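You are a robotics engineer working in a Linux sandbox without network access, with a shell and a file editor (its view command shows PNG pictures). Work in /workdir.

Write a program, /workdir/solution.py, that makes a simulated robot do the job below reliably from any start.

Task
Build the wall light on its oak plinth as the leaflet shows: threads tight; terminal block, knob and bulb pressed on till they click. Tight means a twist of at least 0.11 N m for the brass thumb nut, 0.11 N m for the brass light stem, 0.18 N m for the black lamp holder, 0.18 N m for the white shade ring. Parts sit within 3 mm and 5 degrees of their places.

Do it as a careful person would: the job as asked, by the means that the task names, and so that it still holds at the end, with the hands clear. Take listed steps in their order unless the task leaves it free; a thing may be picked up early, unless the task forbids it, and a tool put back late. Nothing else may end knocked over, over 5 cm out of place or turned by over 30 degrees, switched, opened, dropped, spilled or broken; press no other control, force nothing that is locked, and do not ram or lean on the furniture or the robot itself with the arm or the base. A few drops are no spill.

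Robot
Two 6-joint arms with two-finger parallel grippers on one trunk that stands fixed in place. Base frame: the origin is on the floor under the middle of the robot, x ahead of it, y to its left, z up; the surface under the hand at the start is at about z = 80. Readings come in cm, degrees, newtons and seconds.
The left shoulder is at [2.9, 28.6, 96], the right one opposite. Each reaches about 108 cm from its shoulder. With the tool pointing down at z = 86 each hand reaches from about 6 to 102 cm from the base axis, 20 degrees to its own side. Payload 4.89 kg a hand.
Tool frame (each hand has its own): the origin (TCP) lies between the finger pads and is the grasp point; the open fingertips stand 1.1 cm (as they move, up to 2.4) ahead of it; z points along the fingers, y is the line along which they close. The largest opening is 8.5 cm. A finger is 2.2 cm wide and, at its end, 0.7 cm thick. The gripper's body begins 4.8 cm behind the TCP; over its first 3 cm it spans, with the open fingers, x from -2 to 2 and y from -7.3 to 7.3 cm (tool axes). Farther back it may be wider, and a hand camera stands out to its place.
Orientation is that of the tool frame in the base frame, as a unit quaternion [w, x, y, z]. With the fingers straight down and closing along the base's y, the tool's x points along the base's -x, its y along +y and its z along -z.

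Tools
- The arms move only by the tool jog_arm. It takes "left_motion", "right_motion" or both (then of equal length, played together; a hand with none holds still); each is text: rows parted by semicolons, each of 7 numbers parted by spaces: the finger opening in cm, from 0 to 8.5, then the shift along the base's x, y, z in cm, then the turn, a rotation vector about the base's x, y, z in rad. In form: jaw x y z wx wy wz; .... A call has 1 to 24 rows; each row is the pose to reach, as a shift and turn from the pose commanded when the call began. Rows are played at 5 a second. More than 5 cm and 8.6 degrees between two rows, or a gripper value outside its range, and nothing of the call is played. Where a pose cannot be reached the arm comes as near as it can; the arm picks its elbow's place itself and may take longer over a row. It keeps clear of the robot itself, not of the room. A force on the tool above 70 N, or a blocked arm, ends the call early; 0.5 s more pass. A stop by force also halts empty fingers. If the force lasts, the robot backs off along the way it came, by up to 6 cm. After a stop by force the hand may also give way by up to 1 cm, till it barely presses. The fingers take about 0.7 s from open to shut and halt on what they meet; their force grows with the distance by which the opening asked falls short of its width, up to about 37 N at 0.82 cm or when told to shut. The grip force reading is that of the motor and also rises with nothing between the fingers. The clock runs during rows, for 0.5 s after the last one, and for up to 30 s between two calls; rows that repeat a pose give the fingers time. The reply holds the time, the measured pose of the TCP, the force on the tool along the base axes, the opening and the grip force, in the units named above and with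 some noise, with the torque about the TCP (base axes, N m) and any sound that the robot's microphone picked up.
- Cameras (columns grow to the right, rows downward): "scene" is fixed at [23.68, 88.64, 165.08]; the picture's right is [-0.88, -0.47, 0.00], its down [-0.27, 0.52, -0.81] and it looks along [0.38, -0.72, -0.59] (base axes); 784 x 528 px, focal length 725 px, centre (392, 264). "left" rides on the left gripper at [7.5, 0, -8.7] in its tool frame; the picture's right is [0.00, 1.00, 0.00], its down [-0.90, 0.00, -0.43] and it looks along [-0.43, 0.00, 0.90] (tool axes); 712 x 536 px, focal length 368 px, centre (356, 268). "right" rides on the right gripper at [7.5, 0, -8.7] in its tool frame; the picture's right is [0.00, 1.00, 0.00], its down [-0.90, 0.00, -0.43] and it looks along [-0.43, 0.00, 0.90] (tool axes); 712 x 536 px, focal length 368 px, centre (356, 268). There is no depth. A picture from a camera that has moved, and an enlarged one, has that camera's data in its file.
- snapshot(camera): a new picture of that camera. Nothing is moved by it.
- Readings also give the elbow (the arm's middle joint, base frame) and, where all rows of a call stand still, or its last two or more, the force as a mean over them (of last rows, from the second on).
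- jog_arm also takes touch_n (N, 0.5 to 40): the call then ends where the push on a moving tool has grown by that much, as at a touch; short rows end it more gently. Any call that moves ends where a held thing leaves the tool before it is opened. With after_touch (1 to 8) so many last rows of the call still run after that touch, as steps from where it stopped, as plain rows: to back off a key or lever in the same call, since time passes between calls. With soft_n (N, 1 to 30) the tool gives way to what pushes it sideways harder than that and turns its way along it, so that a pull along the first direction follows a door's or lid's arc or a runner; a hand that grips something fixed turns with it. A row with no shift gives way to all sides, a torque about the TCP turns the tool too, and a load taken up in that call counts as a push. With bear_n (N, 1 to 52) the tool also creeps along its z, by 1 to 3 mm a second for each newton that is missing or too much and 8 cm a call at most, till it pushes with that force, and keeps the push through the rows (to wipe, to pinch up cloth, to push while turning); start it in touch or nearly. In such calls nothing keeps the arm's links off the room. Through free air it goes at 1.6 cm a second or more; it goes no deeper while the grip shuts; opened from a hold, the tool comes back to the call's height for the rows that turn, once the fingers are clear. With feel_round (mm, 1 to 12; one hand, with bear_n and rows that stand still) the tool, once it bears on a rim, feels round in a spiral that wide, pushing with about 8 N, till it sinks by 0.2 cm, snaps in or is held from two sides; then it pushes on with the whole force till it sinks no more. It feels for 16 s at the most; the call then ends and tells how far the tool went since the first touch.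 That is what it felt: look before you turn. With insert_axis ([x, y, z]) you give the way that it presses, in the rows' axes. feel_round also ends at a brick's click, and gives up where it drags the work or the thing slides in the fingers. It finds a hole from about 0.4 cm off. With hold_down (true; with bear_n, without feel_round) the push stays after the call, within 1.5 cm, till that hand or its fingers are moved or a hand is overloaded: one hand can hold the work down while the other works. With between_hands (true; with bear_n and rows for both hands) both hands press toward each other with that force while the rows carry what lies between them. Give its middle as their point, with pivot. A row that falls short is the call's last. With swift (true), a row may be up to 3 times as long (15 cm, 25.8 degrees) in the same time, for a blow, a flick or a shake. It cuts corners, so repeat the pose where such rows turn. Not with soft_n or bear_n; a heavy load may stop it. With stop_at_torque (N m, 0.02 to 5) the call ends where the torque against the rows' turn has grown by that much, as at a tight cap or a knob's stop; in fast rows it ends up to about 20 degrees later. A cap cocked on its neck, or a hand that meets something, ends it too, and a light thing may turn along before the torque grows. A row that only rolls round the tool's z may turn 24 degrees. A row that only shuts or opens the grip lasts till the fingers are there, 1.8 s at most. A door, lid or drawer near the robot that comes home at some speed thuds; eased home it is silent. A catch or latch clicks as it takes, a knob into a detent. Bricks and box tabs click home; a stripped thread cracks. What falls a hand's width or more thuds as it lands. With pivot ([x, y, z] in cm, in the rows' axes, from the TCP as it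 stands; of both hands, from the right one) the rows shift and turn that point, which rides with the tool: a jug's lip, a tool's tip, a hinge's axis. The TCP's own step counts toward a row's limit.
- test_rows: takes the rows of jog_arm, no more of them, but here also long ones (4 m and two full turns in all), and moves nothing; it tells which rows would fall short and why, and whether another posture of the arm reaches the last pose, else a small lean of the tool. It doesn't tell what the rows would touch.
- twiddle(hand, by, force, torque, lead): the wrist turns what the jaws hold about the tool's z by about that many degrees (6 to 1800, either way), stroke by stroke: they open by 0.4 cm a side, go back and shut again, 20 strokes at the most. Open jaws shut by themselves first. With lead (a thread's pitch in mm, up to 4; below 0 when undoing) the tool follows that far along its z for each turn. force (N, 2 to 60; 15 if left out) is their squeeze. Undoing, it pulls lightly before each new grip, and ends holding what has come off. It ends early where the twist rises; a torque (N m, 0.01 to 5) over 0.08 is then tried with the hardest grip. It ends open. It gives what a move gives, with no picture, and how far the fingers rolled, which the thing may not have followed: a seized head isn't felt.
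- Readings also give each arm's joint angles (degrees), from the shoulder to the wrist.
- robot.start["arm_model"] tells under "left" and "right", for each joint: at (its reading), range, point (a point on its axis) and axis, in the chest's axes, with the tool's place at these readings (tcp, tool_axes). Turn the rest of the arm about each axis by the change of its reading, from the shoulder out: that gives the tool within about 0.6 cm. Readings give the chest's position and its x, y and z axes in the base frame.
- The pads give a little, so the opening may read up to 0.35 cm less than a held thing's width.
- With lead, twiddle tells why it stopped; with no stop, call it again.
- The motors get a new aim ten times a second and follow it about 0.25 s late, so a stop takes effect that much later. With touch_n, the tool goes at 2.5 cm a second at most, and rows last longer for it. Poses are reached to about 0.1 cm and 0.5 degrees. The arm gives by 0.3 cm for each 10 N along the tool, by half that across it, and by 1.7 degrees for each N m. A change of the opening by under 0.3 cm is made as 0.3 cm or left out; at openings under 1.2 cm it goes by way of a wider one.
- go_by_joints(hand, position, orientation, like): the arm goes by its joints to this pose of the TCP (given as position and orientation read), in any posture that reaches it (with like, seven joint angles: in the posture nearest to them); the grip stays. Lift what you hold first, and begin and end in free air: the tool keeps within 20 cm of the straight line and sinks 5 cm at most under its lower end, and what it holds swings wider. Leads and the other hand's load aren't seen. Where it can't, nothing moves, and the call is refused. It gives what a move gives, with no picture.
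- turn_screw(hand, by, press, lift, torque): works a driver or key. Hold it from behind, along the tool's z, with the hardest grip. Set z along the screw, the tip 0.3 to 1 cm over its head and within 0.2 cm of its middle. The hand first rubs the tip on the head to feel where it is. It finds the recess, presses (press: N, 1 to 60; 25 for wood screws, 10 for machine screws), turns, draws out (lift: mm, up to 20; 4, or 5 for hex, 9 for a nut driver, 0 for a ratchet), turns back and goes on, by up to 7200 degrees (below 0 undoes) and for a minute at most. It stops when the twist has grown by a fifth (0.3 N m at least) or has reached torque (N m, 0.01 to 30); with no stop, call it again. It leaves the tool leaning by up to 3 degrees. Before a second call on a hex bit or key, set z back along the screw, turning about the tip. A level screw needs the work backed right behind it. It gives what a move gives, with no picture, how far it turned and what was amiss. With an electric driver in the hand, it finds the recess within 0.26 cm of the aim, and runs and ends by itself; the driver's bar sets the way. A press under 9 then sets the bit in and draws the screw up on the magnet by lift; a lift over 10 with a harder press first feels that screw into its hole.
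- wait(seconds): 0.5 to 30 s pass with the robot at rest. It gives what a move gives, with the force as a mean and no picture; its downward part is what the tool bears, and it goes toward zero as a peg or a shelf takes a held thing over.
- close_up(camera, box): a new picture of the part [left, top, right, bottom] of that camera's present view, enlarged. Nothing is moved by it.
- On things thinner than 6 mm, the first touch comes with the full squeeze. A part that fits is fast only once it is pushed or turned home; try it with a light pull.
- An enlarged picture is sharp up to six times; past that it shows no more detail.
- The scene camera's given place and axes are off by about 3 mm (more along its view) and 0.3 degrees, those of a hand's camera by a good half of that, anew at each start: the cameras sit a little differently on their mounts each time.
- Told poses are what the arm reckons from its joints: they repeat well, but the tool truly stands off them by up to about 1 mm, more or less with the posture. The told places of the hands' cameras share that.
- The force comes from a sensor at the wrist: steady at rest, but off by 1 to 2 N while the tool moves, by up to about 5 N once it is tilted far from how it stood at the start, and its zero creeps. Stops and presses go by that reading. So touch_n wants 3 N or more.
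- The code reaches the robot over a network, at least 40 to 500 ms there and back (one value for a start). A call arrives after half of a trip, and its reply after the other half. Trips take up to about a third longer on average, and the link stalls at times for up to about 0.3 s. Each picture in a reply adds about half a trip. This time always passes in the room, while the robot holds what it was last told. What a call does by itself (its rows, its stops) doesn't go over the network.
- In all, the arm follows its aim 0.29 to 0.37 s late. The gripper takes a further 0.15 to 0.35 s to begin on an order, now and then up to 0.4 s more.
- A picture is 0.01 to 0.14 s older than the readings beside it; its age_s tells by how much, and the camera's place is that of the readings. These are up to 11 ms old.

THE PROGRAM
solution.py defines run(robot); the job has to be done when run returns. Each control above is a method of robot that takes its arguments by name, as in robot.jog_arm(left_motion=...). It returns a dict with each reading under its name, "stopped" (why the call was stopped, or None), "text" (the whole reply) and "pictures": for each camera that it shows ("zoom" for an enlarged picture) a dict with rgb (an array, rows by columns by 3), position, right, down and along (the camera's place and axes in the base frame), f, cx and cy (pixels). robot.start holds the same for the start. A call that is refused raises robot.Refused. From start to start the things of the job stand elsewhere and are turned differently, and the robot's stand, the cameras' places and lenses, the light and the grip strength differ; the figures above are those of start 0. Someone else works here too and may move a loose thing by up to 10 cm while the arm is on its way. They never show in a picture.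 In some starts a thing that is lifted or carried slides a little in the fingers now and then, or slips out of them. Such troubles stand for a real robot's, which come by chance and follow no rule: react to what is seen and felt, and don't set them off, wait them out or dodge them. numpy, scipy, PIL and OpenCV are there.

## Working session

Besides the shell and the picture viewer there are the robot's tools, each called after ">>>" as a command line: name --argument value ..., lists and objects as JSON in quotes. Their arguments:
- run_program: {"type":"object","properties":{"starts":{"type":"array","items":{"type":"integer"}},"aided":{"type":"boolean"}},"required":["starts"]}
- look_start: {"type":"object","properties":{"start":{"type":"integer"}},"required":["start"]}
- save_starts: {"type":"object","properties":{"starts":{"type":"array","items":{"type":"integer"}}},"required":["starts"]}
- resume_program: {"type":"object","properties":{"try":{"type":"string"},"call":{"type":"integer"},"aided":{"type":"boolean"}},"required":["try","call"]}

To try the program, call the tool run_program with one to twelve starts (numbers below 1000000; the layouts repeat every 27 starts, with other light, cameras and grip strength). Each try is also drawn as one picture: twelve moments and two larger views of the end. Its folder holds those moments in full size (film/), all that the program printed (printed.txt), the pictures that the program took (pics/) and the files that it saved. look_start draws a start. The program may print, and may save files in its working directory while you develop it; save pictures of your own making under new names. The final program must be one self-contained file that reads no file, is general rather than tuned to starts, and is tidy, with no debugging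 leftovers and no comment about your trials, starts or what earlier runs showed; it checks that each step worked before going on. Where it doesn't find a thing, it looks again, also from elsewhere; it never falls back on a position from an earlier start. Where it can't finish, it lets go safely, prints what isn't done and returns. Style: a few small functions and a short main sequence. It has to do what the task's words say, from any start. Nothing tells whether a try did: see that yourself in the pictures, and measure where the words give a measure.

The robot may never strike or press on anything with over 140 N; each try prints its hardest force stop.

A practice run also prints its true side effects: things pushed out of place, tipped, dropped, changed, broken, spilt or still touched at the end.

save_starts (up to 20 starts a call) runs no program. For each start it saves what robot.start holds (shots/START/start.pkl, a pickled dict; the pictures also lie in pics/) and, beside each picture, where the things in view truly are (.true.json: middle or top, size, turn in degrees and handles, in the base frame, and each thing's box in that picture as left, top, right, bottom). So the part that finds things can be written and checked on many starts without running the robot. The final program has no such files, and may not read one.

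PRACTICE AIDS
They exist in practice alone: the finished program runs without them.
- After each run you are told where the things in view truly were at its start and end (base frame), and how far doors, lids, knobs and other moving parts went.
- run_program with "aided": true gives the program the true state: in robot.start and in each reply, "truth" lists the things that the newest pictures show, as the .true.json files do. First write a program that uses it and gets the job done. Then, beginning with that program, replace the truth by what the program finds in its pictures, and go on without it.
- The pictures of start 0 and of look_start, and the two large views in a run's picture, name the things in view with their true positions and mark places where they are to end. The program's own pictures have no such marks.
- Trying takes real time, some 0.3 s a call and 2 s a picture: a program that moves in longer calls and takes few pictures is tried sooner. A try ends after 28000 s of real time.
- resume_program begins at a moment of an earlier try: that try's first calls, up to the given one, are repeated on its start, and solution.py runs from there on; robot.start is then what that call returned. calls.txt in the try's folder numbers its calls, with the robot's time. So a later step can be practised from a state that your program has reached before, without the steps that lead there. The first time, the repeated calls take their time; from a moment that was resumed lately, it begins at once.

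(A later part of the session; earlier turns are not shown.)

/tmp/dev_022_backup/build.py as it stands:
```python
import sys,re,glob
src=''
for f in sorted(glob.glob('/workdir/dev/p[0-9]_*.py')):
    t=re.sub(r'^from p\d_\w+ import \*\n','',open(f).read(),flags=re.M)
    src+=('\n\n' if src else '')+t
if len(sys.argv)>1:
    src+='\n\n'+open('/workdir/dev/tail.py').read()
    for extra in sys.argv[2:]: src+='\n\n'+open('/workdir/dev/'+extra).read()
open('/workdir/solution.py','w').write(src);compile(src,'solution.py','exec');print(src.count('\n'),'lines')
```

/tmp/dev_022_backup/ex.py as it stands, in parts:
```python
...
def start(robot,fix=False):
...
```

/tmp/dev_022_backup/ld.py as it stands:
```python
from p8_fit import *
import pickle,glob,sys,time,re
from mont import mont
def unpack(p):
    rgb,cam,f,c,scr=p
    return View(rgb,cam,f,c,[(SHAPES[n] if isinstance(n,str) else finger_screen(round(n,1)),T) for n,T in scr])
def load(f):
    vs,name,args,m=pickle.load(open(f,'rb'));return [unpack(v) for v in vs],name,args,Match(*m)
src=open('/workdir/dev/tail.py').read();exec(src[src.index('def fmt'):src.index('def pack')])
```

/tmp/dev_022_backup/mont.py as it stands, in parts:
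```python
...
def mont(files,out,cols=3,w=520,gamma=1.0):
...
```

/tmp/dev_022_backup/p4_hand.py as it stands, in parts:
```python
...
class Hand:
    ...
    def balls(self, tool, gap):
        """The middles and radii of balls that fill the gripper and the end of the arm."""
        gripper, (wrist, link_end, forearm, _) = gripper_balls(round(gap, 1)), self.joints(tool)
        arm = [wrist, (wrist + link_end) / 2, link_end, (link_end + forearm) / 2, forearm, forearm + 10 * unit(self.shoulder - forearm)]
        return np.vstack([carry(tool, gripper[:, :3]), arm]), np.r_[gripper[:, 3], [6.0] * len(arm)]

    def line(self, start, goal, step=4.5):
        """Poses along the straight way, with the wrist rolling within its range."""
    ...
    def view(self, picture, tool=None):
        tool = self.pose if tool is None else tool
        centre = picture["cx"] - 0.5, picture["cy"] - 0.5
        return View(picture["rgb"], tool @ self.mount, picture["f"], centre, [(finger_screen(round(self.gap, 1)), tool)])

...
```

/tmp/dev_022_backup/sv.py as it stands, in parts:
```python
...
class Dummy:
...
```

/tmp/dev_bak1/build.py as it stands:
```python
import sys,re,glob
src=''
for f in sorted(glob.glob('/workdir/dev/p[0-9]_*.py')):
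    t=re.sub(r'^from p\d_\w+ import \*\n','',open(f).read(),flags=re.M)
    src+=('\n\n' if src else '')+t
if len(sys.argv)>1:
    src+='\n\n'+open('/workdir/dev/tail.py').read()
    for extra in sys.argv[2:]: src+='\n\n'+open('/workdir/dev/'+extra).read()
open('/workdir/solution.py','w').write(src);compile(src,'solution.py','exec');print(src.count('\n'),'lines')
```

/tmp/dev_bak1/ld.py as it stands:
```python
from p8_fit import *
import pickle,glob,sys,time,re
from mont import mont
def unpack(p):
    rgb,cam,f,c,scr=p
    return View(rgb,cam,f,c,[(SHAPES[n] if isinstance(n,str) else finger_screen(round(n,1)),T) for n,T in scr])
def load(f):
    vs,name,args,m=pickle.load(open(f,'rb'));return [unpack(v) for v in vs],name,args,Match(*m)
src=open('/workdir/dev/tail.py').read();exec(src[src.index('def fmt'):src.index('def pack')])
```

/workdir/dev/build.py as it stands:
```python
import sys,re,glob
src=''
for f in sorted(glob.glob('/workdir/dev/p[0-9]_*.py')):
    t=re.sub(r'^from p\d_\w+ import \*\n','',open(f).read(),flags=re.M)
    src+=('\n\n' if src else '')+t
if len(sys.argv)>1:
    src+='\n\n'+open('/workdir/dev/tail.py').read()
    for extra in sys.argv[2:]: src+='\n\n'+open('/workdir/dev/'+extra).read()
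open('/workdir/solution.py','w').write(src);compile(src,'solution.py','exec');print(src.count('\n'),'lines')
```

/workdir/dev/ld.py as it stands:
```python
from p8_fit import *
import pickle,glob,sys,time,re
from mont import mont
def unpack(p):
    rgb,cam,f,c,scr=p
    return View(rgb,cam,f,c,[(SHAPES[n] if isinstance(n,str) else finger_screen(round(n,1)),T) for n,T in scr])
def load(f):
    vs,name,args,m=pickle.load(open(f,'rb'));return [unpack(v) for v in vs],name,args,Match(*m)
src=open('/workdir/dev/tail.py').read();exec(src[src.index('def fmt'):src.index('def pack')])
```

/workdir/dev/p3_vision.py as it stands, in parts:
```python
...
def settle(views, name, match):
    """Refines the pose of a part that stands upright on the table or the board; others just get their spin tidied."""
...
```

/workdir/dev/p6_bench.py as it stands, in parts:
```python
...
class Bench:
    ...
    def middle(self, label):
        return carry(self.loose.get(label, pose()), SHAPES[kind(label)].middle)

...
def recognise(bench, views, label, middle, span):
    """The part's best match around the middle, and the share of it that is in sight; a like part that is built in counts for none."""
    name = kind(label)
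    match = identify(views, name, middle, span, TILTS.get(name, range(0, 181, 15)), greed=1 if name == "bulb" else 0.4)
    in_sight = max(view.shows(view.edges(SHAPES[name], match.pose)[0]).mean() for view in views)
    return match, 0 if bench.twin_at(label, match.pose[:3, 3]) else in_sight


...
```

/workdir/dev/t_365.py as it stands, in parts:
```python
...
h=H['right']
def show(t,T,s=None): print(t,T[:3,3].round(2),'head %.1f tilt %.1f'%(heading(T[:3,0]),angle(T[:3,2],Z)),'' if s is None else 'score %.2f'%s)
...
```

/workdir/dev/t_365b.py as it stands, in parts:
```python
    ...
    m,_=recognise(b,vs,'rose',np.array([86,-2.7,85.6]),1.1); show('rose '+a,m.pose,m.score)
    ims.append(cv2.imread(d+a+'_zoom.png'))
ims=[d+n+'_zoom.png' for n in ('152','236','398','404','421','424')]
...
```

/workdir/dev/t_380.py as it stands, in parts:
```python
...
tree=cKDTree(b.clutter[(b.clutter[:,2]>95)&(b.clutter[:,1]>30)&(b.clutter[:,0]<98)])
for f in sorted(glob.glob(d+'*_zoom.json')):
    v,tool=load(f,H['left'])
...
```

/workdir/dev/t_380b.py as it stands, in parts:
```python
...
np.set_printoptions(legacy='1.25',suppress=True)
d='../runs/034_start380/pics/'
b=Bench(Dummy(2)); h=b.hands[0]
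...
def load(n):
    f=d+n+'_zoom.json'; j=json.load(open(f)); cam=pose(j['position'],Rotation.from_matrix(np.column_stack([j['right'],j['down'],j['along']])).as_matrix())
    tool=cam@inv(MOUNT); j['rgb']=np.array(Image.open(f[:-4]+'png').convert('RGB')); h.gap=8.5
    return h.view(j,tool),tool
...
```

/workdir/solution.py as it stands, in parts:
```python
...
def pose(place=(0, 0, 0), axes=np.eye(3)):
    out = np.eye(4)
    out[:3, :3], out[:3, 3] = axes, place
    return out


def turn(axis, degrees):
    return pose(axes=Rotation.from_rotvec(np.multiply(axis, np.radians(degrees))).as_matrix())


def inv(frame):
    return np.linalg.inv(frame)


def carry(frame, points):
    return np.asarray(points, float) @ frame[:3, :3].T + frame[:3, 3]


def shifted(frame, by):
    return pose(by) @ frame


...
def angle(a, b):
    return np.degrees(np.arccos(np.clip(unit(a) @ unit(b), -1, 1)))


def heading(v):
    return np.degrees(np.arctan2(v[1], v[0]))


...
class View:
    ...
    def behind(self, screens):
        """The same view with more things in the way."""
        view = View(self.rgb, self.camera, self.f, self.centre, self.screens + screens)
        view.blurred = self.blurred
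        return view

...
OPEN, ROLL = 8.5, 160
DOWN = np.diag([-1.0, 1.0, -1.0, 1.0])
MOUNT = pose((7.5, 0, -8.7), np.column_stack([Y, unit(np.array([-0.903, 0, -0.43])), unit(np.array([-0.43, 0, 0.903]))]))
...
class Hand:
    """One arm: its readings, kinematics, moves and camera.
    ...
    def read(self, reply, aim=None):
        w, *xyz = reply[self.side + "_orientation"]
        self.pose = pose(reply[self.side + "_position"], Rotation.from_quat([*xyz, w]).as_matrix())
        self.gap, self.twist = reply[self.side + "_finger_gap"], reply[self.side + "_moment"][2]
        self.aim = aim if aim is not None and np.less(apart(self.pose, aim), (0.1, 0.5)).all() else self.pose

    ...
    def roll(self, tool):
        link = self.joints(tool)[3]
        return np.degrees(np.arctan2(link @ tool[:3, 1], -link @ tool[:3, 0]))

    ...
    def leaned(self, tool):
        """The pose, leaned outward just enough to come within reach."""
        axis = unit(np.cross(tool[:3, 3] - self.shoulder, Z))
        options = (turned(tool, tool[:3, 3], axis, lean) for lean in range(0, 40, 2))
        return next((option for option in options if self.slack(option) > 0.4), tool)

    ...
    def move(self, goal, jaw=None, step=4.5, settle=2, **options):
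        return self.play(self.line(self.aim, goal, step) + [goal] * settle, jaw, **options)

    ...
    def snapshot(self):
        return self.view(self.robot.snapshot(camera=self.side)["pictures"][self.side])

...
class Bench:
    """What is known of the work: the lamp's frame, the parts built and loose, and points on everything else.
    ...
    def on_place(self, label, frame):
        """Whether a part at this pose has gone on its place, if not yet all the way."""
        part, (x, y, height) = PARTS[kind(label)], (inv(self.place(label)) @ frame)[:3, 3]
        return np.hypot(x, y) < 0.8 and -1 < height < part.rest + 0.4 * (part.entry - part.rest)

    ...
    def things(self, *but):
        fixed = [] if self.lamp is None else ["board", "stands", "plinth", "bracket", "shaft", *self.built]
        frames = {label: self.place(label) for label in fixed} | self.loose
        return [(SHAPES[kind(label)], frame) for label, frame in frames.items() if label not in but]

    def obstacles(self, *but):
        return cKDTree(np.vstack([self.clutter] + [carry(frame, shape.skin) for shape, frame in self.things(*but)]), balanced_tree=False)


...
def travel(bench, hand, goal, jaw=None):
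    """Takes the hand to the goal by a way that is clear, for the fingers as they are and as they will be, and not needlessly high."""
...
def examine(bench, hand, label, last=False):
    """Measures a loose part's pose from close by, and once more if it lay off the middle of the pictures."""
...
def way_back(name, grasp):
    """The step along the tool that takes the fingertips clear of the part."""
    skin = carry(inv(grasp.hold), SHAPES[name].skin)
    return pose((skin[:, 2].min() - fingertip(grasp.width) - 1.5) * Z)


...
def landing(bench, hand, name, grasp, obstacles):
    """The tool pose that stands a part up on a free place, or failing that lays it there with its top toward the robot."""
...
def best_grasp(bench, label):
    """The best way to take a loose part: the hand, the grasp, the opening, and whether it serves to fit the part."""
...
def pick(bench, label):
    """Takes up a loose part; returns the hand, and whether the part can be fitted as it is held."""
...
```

View /tmp/dr.png

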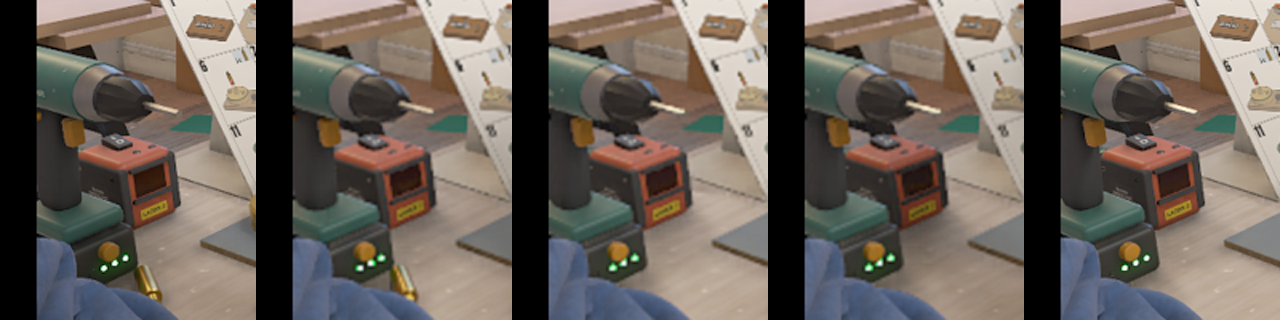

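```bash
cd /workdir; python3 - <<'E'
import base64,zlib
state=base64.b64encode(zlib.compress(open('/tmp/s380.pkl','rb').read())).decode()
extra=f'STATE="{state}"\n'+r'''
import base64, zlib, pickle
def run(robot):
    robot.start['pictures'].update({s: robot.snapshot(camera=s)['pictures'][s] for s in ('left', 'right')})
    b = Bench(robot); h = b.hands[0]
    b.lamp, b.loose, b.clutter = pickle.loads(zlib.decompress(base64.b64decode(STATE)))
    b.built = ['block', 'rose', 'nut1', 'nut2', 'knob']; b.lost = False
    for l in b.built: b.loose.pop(l, None)
    def chuck(note):
        r = robot.snapshot(camera='scene'); t = r['truth']; t = t['things'] if isinstance(t, dict) else t
        c = [x for x in t if 'chuck' in x['name']]
        print(note, h.pose[:3, 3].round(1), 'tilt %.0f roll %.0f' % (angle(h.pose[:3, 2], -Z), h.roll(h.pose)), [{k: v for k, v in x.items() if k in ('centre', 'at', 'value', 'turned_to', 'q')} if note != 'start' else x for x in c], [str(x.get('joint', ''))[:60] for x in c])
    chuck('start')
    play = Hand.play
    def slow(self, poses, jaw=None, **o):
        for k in range(0, len(poses), 4):
            ok = play(self, poses[k:k + 4], jaw, **o)
            if self.pose[1, 3] > 22: chuck('step')
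            if not ok: return False
        return True
    examine(b, h, 'stem'); chuck('examined')
    Hand.play = slow
    pick(b, 'stem'); chuck('picked')
    travel(b, h, shifted(landing(b, h, 'stem', h.grasp, b.obstacles()), 2 * Z)); chuck('away')
'''
open('solution.py','w').write(open('dev/old/clean_v034.py').read()+'\n'+extra)
E
python3 - <<'E'
import json,glob
for f in glob.glob('/workdir/shots/2/pics/*scene*.true.json'):
    for t in json.load(open(f))['things']:
        if 'drill' in t['name']: print(t)
E
```

```text
{'name': 'drill driver chuck', 'centre': [88.7, 41.0, 100.7], 'moves': 'turns', 'axis': [1.0, 0.0, 0.0], 'pivot': [93.0, 41.0, 100.7], 'now': -0.0, 'shut_open': [0.0, 360.0], 'box': [139, 319, 213, 370]}
```

```bash
cd /workdir; python3 - <<'E'
s=open('solution.py').read()
a=s.index("[{k: v for k, v in x.items()"); z=s.index("\n",a)
s=s[:a]+"[(x['centre'], x['now']) for x in c])"+s[z:]
open('solution.py','w').write(s)
import ast;ast.parse(s)
E
tail -16 solution.py | cut -c1-200
```

```text
    def chuck(note):
        r = robot.snapshot(camera='scene'); t = r['truth']; t = t['things'] if isinstance(t, dict) else t
        c = [x for x in t if 'chuck' in x['name']]
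        print(note, h.pose[:3, 3].round(1), 'tilt %.0f roll %.0f' % (angle(h.pose[:3, 2], -Z), h.roll(h.pose)), [(x['centre'], x['now']) for x in c])
    chuck('start')
    play = Hand.play
    def slow(self, poses, jaw=None, **o):
        for k in range(0, len(poses), 4):
            ok = play(self, poses[k:k + 4], jaw, **o)
            if self.pose[1, 3] > 22: chuck('step')
            if not ok: return False
        return True
    examine(b, h, 'stem'); chuck('examined')
    Hand.play = slow
    pick(b, 'stem'); chuck('picked')
    travel(b, h, shifted(landing(b, h, 'stem', h.grasp, b.obstacles()), 2 * Z)); chuck('away')
```

>>> resume_program --try "034_start380" --call 351 --aided true

```text
start 380: the program crashed; ended at 583 s after 43 calls; force stops 0; side effects: none; picture: runs/035_start380/film.png
truly, at the start (base frame, cm): brass cover rose middle [89.6, 21.2, 83.4], turned 84.0 degrees; brass gallery cup middle [78.0, 34.2, 80.6], turned -127.0 degrees; green enamel shade middle [88.8, -21.7, 82.4], turned 100.0 degrees; lever terminal block middle [66.5, 5.2, 81.4], turned 6.0 degrees; brass thumb nut middle [69.9, 9.9, 81.7], turned 97.0 degrees; brass thumb nut middle [66.1, 26.5, 80.8], turned 7.0 degrees; black dimmer knob middle [59.4, -6.6, 80.8], turned 70.0 degrees; brass light stem middle [90.9, 40.3, 80.9], turned -117.0 degrees; black lamp holder middle [70.2, -10.6, 83.1], turned 31.0 degrees; white shade ring middle [67.3, -25.8, 81.5], turned -66.0 degrees; opal globe bulb middle [60.4, -21.2, 81.9], turned -127.0 degrees; drill driver chuck middle [88.7, 41.0, 100.7], turned to -0.0 degrees (shut 0.0, open 360.0); oak moulding middle [72.0, -44.0, 84.0], turned -90.0 degrees; green block battery middle [79.0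, -38.0, 80.8], turned -90.0 degrees; oak light plinth middle [81.0, 0.0, 83.9], turned -90.0 degrees
truly, at the end (base frame, cm): brass cover rose middle [81.2, 2.3, 85.6], turned 90.0 degrees; brass gallery cup middle [78.0, 34.2, 80.6], turned -127.0 degrees; green enamel shade middle [88.8, -21.7, 82.4], turned 100.0 degrees; brass thumb nut middle [81.1, -1.1, 86.5], turned -83.0 degrees; black dimmer knob middle [81.1, -6.2, 84.3], turned 100.0 degrees; brass light stem middle [89.7, 44.3, 80.9], turned -129.0 degrees; black lamp holder middle [70.2, -10.6, 83.1], turned 31.0 degrees; white shade ring middle [67.3, -25.8, 81.5], turned -66.0 degrees; opal globe bulb middle [60.4, -21.2, 81.9], turned -127.0 degrees; drill driver battery release button middle [95.6, 41.0, 83.8], slid to -0.0 (shut 0.0, open 0.4); drill driver battery middle [101.5, 41.0, 82.6], turned 90.0 degrees; drill driver trigger middle [98.2, 41.0, 95.9], slid to -0.0 (shut 0.0, open 0.8); drill driver middle [99.5, 41.0, 94.4], turned 90.0 degrees; drill driver chuck middle [88.7, 41.0, 100.7], turned to -0.0 degrees (shut 0.0, open 360.0); blue crew t-shirt middle [84.0, 56.3, 84.5], its own corners (two of the hem, then the upper outer ends) [[73.2, 55.5, 80.8], [85.0, 56.9, 80.1], [73.7, 49.8, 80.1], [76.7, 62.2, 80.1]], the middle of its top edge [96.7, 53.1, 80.3], 11% lying open; laser level middle [107.9, 30.0, 84.2], turned -90.0 degrees
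truly, parts that move: drill driver chuck turns from 0 (shut) to 360 (open) degrees: -0 at the start, -0 to -0 on the way, -0 at the end; drill driver trigger slides from 0 (shut) to 8 (open) mm: -0 at the start, -0 to -0 on the way, -0 at the end; drill driver battery release button slides from 0 (shut) to 4 (open) mm: -0 at the start, -0 to -0 on the way, -0 at the end; arbor press lever turns from 0 (shut) to 100 (open) degrees: -0 at the start, -0 to -0 on the way, -0 at the end; glue gun switch turns from -8 (shut) to 8 (open) degrees: -8 at the start, -8 to -8 on the way, -8 at the end; arbor press ram slides from 0 (shut) to 40 (open) mm: -0 at the start, -0 to -0 on the way, -0 at the end; smoke detector test button slides from 0 (shut) to 4 (open) mm: -0 at the start, -0 to -0 on the way, -0 at the end; fluted dowel slides from 0 (shut) to 25 (open) mm: 0 at the start, 0 to 0 on the way, 0 at the end
start [90.5 34.  84.7] tilt 45 roll 121 [([88.7, 41.0, 100.7], -0.0)]
examined [90.4 34.2 85.1] tilt 45 roll 121 [([88.7, 41.0, 100.7], -0.0)]
step [86.2 26.8 93.7] tilt 45 roll 114 [([88.7, 41.0, 100.7], -0.0)]
step [ 86.2  26.8 105.1] tilt 45 roll 114 [([88.7, 41.0, 100.7], -0.0)]
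step [ 86.1  27.3 105.1] tilt 45 roll 83 [([88.7, 41.0, 100.7], -0.0)]
step [ 86.   28.  105.1] tilt 45 roll 50 [([88.7, 41.0, 100.7], -0.0)]
step [ 86.   28.6 105.1] tilt 45 roll 19 [([88.7, 41.0, 100.7], -0.0)]
step [ 85.8  28.9 105.1] tilt 45 roll -13 [([88.7, 41.0, 100.7], -0.0)]
step [ 85.8  29.6 105.2] tilt 45 roll -44 [([88.7, 41.0, 100.7], -0.0)]
step [ 85.7  30.1 105.2] tilt 45 roll -68 [([88.7, 41.0, 100.7], -0.0)]
step [85.7 29.9 92.4] tilt 45 roll -68 [([88.7, 41.0, 100.7], -0.0)]
step [89.4 37.6 83.9] tilt 45 roll -60 [([88.7, 41.0, 100.7], -0.0)]
step [89.4 37.6 83.9] tilt 45 roll -61 [([88.7, 41.0, 100.7], -0.0)]
step [90.  38.8 82.5] tilt 45 roll -59 [([88.7, 41.0, 100.7], -0.0)]
step [90.2 39.  82.2] tilt 45 roll -59 [([88.7, 41.0, 100.7], -0.0)]
step [90.2 39.  82.4] tilt 45 roll -59 [([88.7, 41.0, 100.7], -0.0)]
step [90.2 39.  82.4] tilt 45 roll -59 [([88.7, 41.0, 100.7], -0.0)]
step [89.4 37.7 83.7] tilt 45 roll -60 [([88.7, 41.0, 100.7], -0.0)]
Traceback (most recent call last):
  File "solution.py", line 1416, in run
    pick(b, 'stem'); chuck('picked')
    ~~~~^^^^^^^^^^^
  File "solution.py", line 1137, in pick
    raise bench.miss(label, "the fingers did not find it")
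<run_path>.Mishap: the fingers did not find it
```

```bash
cd /workdir; python3 - <<'E'
import base64,zlib,json,sys
sys.path.insert(0,'dev')
from p8_fit import *
def tool(n):
    j=json.load(open('runs/034_start380/pics/%s_zoom.json'%n)); return (pose(j['position'],Rotation.from_matrix(np.column_stack([j['right'],j['down'],j['along']])).as_matrix())@inv(MOUNT)).tolist()
s=open('solution.py').read()
a=s.index("    play = Hand.play\n    def slow")
s=s[:a]+f"    T1, T2 = np.array({tool('503')}), np.array({tool('506')})\n"+r'''
    examine(b, h, 'stem')
    hand, g, op, direct = best_grasp(b, 'stem')
    tool, back = b.loose['stem'] @ g.hold, way_back('stem', g)
    travel(b, h, tool @ back, op); chuck('pregrasp')
    h.move(h.leaned(shifted(tool @ back, (1 + tool[2, 2]) * Z)), step=1.5); chuck('lifted')
    b.loose.pop('stem')
    travel(b, h, shifted(landing(b, h, 'stem', g, b.obstacles()), 4 * Z)); chuck('away')
    travel(b, h, pose((81, 2.4, 100)) @ DOWN, OPEN); chuck('lamp')
    travel(b, h, T1); chuck('cup1')
    travel(b, h, T2); chuck('cup2')
    hand, g, op, direct = best_grasp(b, 'cup')
    tool, back = b.loose['cup'] @ g.hold, way_back('cup', g)
    travel(b, h, tool @ back, op); chuck('precup')
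    travel(b, h, pose((81, 2.4, 100)) @ DOWN, OPEN); chuck('lamp')
'''
open('solution.py','w').write(s)
import ast;ast.parse(s)
E
```

```text
(no output)
```

>>> resume_program --try "034_start380" --call 351 --aided true

```text
start 380: the program ran to its end; ended at 589 s after 33 calls; force stops 0; side effects: none; picture: runs/036_start380/film.png
truly, at the start (base frame, cm): brass cover rose middle [89.6, 21.2, 83.4], turned 84.0 degrees; brass gallery cup middle [78.0, 34.2, 80.6], turned -127.0 degrees; green enamel shade middle [88.8, -21.7, 82.4], turned 100.0 degrees; lever terminal block middle [66.5, 5.2, 81.4], turned 6.0 degrees; brass thumb nut middle [69.9, 9.9, 81.7], turned 97.0 degrees; brass thumb nut middle [66.1, 26.5, 80.8], turned 7.0 degrees; black dimmer knob middle [59.4, -6.6, 80.8], turned 70.0 degrees; brass light stem middle [90.9, 40.3, 80.9], turned -117.0 degrees; black lamp holder middle [70.2, -10.6, 83.1], turned 31.0 degrees; white shade ring middle [67.3, -25.8, 81.5], turned -66.0 degrees; opal globe bulb middle [60.4, -21.2, 81.9], turned -127.0 degrees; drill driver chuck middle [88.7, 41.0, 100.7], turned to -0.0 degrees (shut 0.0, open 360.0); oak moulding middle [72.0, -44.0, 84.0], turned -90.0 degrees; green block battery middle [79.0, -38.0, 80.8], turned -90.0 degrees; oak light plinth middle [81.0, 0.0, 83.9], turned -90.0 degrees
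truly, at the end (base frame, cm): brass cover rose middle [81.2, 2.3, 85.6], turned 90.0 degrees; brass gallery cup middle [78.0, 34.2, 80.6], turned -127.0 degrees; green enamel shade middle [88.8, -21.7, 82.4], turned 100.0 degrees; brass thumb nut middle [81.1, 6.1, 86.5], turned 17.0 degrees; brass thumb nut middle [81.1, -1.1, 86.5], turned -83.0 degrees; black dimmer knob middle [81.1, -6.2, 84.3], turned 100.0 degrees; brass light stem middle [90.9, 40.3, 80.9], turned -117.0 degrees; black lamp holder middle [70.2, -10.6, 83.1], turned 31.0 degrees; white shade ring middle [67.3, -25.8, 81.5], turned -66.0 degrees; opal globe bulb middle [60.4, -21.2, 81.9], turned -127.0 degrees; oak light plinth middle [81.1, 0.0, 83.9], turned -90.0 degrees; wall light kit board middle [81.0, 0.0, 81.0], turned -90.0 degrees; wall light leaflet middle [108.0, -1.0, 93.3], turned -90.0 degrees; drill driver chuck middle [88.7, 41.0, 100.7], turned to -0.0 degrees (shut 0.0, open 360.0); laser level switch middle [109.0, 30.0, 88.8], turned to -8.0 degrees (shut -8.0, open 8.0); laser level middle [107.9, 30.0, 84.2], turned -90.0 degrees
truly, parts that move: drill driver chuck turns from 0 (shut) to 360 (open) degrees: -0 at the start, -0 to -0 on the way, -0 at the end; drill driver battery release button slides from 0 (shut) to 4 (open) mm: -0 at the start, -0 to -0 on the way, -0 at the end; drill driver trigger slides from 0 (shut) to 8 (open) mm: -0 at the start, -0 to -0 on the way, -0 at the end; laser level switch turns from -8 (shut) to 8 (open) degrees: -8 at the start, -8 to -8 on the way, -8 at the end; arbor press ram slides from 0 (shut) to 40 (open) mm: -0 at the start, -0 to -0 on the way, -0 at the end
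start [90.5 34.  84.7] tilt 45 roll 121 [([88.7, 41.0, 100.7], -0.0)]
pregrasp [89.4 37.7 83.9] tilt 45 roll -60 [([88.7, 41.0, 100.7], -0.0)]
lifted [89.4 37.6 84.2] tilt 45 roll -60 [([88.7, 41.0, 100.7], -0.0)]
away [57.9 13.3 86.6] tilt 0 roll -61 [([88.7, 41.0, 100.7], -0.0)]
lamp [ 81.    2.4 100. ] tilt 0 roll -19 [([88.7, 41.0, 100.7], -0.0)]
cup1 [81.2 34.3 86.4] tilt 0 roll -56 [([88.7, 41.0, 100.7], -0.0)]
cup2 [76.6 36.9 86.3] tilt 0 roll -53 [([88.7, 41.0, 100.7], -0.0)]
precup [78.2 33.8 85.5] tilt 7 roll -73 [([88.7, 41.0, 100.7], -0.0)]
lamp [ 81.    2.4 100. ] tilt 0 roll -19 [([88.7, 41.0, 100.7], -0.0)]
```

```bash
cd /workdir; cp solution.py dev/old/diag380.py; cp dev/old/clean_v034.py solution.py; md5sum solution.py
```

```text
813a3398e9bf59a559e8e04360ff2ea5  solution.py
```

```bash
cd /workdir/dev; cat > t_380c.py <<'E'
from ld import *
from sv import Dummy
import json
from PIL import Image
np.set_printoptions(legacy='1.25',suppress=True)
d='../runs/034_start380/pics/'
b=Bench(Dummy(2)); h=b.hands[0]
b.lamp,b.loose,b.clutter=pickle.load(open('/tmp/s380.pkl','rb')); b.lost=False
b.built=['block','rose','nut1','nut2','knob','stem']
for l in b.built: b.loose.pop(l,None)
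def load(n):
    f=d+n+'_zoom.json'; j=json.load(open(f)); cam=pose(j['position'],Rotation.from_matrix(np.column_stack([j['right'],j['down'],j['along']])).as_matrix())
    tool=cam@inv(MOUNT); j['rgb']=np.array(Image.open(f[:-4]+'png').convert('RGB')); h.gap=8.5
    return h.view(j,tool),tool
ns=[f[-13:-10] for f in sorted(glob.glob(d+'*_zoom.json'))]; ns=[n for n in ns if 440<int(n)<545]
for n in ns:
    t=load(n)[1]; print(n,t[:3,3].round(1),'tilt %.0f roll %.0f'%(angle(t[:3,2],-Z),h.roll(t)))
tree=cKDTree(b.clutter[(b.clutter[:,1]>30)&(b.clutter[:,0]<104)&(b.clutter[:,1]<50)&(b.clutter[:,2]>94)])
def play(poses,jaw=None,**o):
    way=[h.aim]+poses; fine=[t for a,c in zip(way,way[1:]) for t in h.line(a,c,0.7)]; res=[]
    for t in fine:
        mid,rad=h.balls(t,h.gap); dd,ii=tree.query(mid); c=dd-rad; k=c.argmin(); res.append((round(c[k],1),k-len(c),t[:3,3].round(1),'tilt',round(angle(t[:3,2],-Z)),'roll',round(h.roll(t)),tree.data[ii[k]].round(1)))
    print('play',len(poses),o,'corners',[p[:3,3].round(0) for p,q in zip(poses,poses[1:]) if np.allclose(p,q)]); print('    min',min(res,key=lambda r:r[0]))
    if jaw: h.gap=jaw
    h.aim=h.pose=poses[-1]; return True
h.play=play; h.can_play=lambda *a:True
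(v1,t1),(v2,t2)=load('503'),load('506')
m,_=recognise(b,[v1,v2],'cup',np.array([78,34.2,80.6]),1.1); b.loose['cup']=settle([v1,v2],'cup',m); print(m.score,b.middle('cup').round(1))
h.aim=h.pose=load(ns[ns.index('503')-1])[1]; travel(b,h,t1,8.5); travel(b,h,t2,8.5)
hand,g,op,direct=best_grasp(b,'cup'); print(hand.side,g[1:],op,direct)
tool,back=b.loose['cup']@g.hold,way_back('cup',g)
travel(b,h,tool@back,op); h.move(tool)
h.held,h.grasp,h.gap='cup',g,g.width; b.loose.pop('cup'); h.move(shifted(tool@back,(1+tool[2,2])*Z))
t=load(ns[ns.index('506')+1])[1]; h.gap=4.4; travel(b,h,t)
mont([d+n+'_zoom.png' for n in ('391','394','503','506')],'/tmp/m380.png',4,380,0.8)
E
python3 t_380c.py; sed -n 455,490p ../runs/034_start380/calls.txt | grep -v test_rows | awk '{printf "%s:%s:%s ", $1,$2,substr($4,1,3)}'
```

```text
444 [52.  -0.9 85.4] tilt 80 roll 10
452 [51.6 -1.8 90.5] tilt 0 roll -2
455 [54.5  2.8 90.4] tilt 0 roll 3
463 [85.3  1.2 96.3] tilt 2 roll -3
466 [81.1  2.4 94.3] tilt 0 roll -4
500 [81.1  2.3 97.8] tilt 0 roll -155
503 [81.2 34.3 86.4] tilt 0 roll -56
506 [76.5 36.9 86.3] tilt 0 roll -53
515 [84.3  5.4 99.3] tilt 0 roll -61
518 [81.1  2.3 97.3] tilt 0 roll -64
524 [81.   2.2 97.3] tilt 0 roll -64
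527 [ 71.6 -13.2  89.4] tilt 0 roll -31
530 [71.7 -7.8 89.4] tilt 0 roll -28
538 [ 85.4   3.4 102.3] tilt 4 roll -32
541 [ 81.1   2.2 100.3] tilt 0 roll -33
0.7160852769483192 [78.1 34.1 80.7]
play 12 {} corners [array([81., 34., 86.]), array([81., 34., 86.])]
    min (2.3, -10, array([81.2, 34.3, 86.4]), 'tilt', 0, 'roll', -56, array([ 82.5,  40.6, 101.2]))
play 11 {} corners [array([81., 34., 95.]), array([77., 37., 95.]), array([77., 37., 86.]), array([77., 37., 86.])]
    min (2.5, -11, array([81.2, 34.3, 87.6]), 'tilt', 0, 'roll', -56, array([ 82.8,  40.5, 101. ]))
left (4.4, 0, False) 6.0 True
play 4 {} corners [array([78., 34., 85.]), array([78., 34., 85.])]
    min (2.8, -10, array([76.8, 36.5, 86.1]), 'tilt', 0, 'roll', -56, array([ 82.2,  40.7, 100.9]))
play 3 {} corners [array([78., 34., 83.]), array([78., 34., 83.])]
    min (3.0, -9, array([78.1, 34.1, 82.6]), 'tilt', 0, 'roll', -71, array([ 82.5,  40.6, 101.2]))
play 3 {} corners [array([78., 34., 85.]), array([78., 34., 85.])]
    min (3.2, -9, array([78.1, 34.1, 83.2]), 'tilt', 0, 'roll', -71, array([ 82.5,  40.6, 101.2]))
play 10 {} corners [array([84.,  5., 99.]), array([84.,  5., 99.])]
    min (4.0, -10, array([78.2, 33.5, 85.3]), 'tilt', 0, 'roll', -70, array([ 82.5,  40.6, 101.2]))
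455:728.5:clo 457:731.5:jog 458:731.5:clo 460:734.7:jog 461:736.6:jog 462:738.8:jog 463:740.3:jog 465:744.0:jog 466:744.0:clo 468:746.0:jog 469:746.0:clo 470:747.6:jog 471:750.7:jog 472:752.4:jog 473:753.7:jog 474:755.2:jog 475:755.3:clo 477:759.0:jog 478:759.0:clo 480:760.9:jog 481:760.9:clo 483:764.8:jog 484:767.0:jog 485:768.9:jog 486:770.5:jog 488:774.5:jog 489:774.5:clo 
```

```bash
cd /workdir; f=$(grep -l "^def examine" dev/p*.py); python3 - "$f" <<'E'
import sys
f=sys.argv[1]; s=open(f).read()
old="""    bench.loose[label] = settle(views, name, match)
"""
new="""    frame = bench.loose[label] = settle(views, name, match)
    if name == "rose" and bench.on_place(label, frame):  # the studs fill its holes, and so set its turn
        bench.loose[label] = frame @ turn(Z, heading(bench.lamp[:3, 0]) - heading(frame[:3, 0]))
"""
assert s.count(old)==1; open(f,'w').write(s.replace(old,new)); print(f)
E
cd dev; cat > t_365c.py <<'E'
from t_365 import *
import sys
mod=sys.modules[examine.__module__]
for a,c,at in (('152','155',(86,-2.7,83.3)),('236','239',(86,-2.7,83.3)),('326','329',(86,-2.7,83.3)),('125','128',None)):
    vs=[load(n,h).behind(b.things('rose','board')) for n in (a,c)]
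    if at is None: at=np.r_[(h.pose[:2,3]+load(a,h).eye[:2]*0+h.pose[:2,3])/2,80]; at=np.r_[carry(h.pose,[0,-2.7,9])[:2],80]
    b.loose['rose']=pose(at); mod.look=lambda *x:[vs]
    try: examine(b,h,'rose',last=True); show(a,b.loose['rose'])
    except Mishap as e: print(a,e)
    if b.on_place('rose',b.loose['rose']): hand,g,op,direct=best_grasp(b,'rose'); print('   grasp',hand.side,g[1:],op,direct)
E
python3 t_365c.py; cd ..; python3 dev/build.py; diff solution.py dev/old/clean_v034.py; mkdir -p dev/old/v037; cp dev/p*.py dev/old/v037/; cp solution.py dev/old/clean_v037.py; md5sum solution.py
```

```text
dev/p6_bench.py
left 0.6583725725363334 [ 0.164 -0.067  0.049]
right 0.7437686956477758 [ 0.056 -0.082 -0.184]
152 [86.1  -2.72 83.58] head 90.0 tilt 3.6 
   grasp right (2.4, 0, False) 4.0 True
236 [86.   -2.85 83.58] head 90.0 tilt 3.5 
   grasp right (2.4, 0, False) 4.0 True
326 [85.89 -2.66 83.58] head 90.0 tilt 3.5 
   grasp right (2.4, 0, False) 4.0 True
125 it is not where it was seen
1393 lines
956,958c956
<     frame = bench.loose[label] = settle(views, name, match)
<     if name == "rose" and bench.on_place(label, frame):  # the studs fill its holes, and so set its turn
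<         bench.loose[label] = frame @ turn(Z, heading(bench.lamp[:3, 0]) - heading(frame[:3, 0]))
---
>     bench.loose[label] = settle(views, name, match)
7cc097f17227272996decd90894c3cec  solution.py
```

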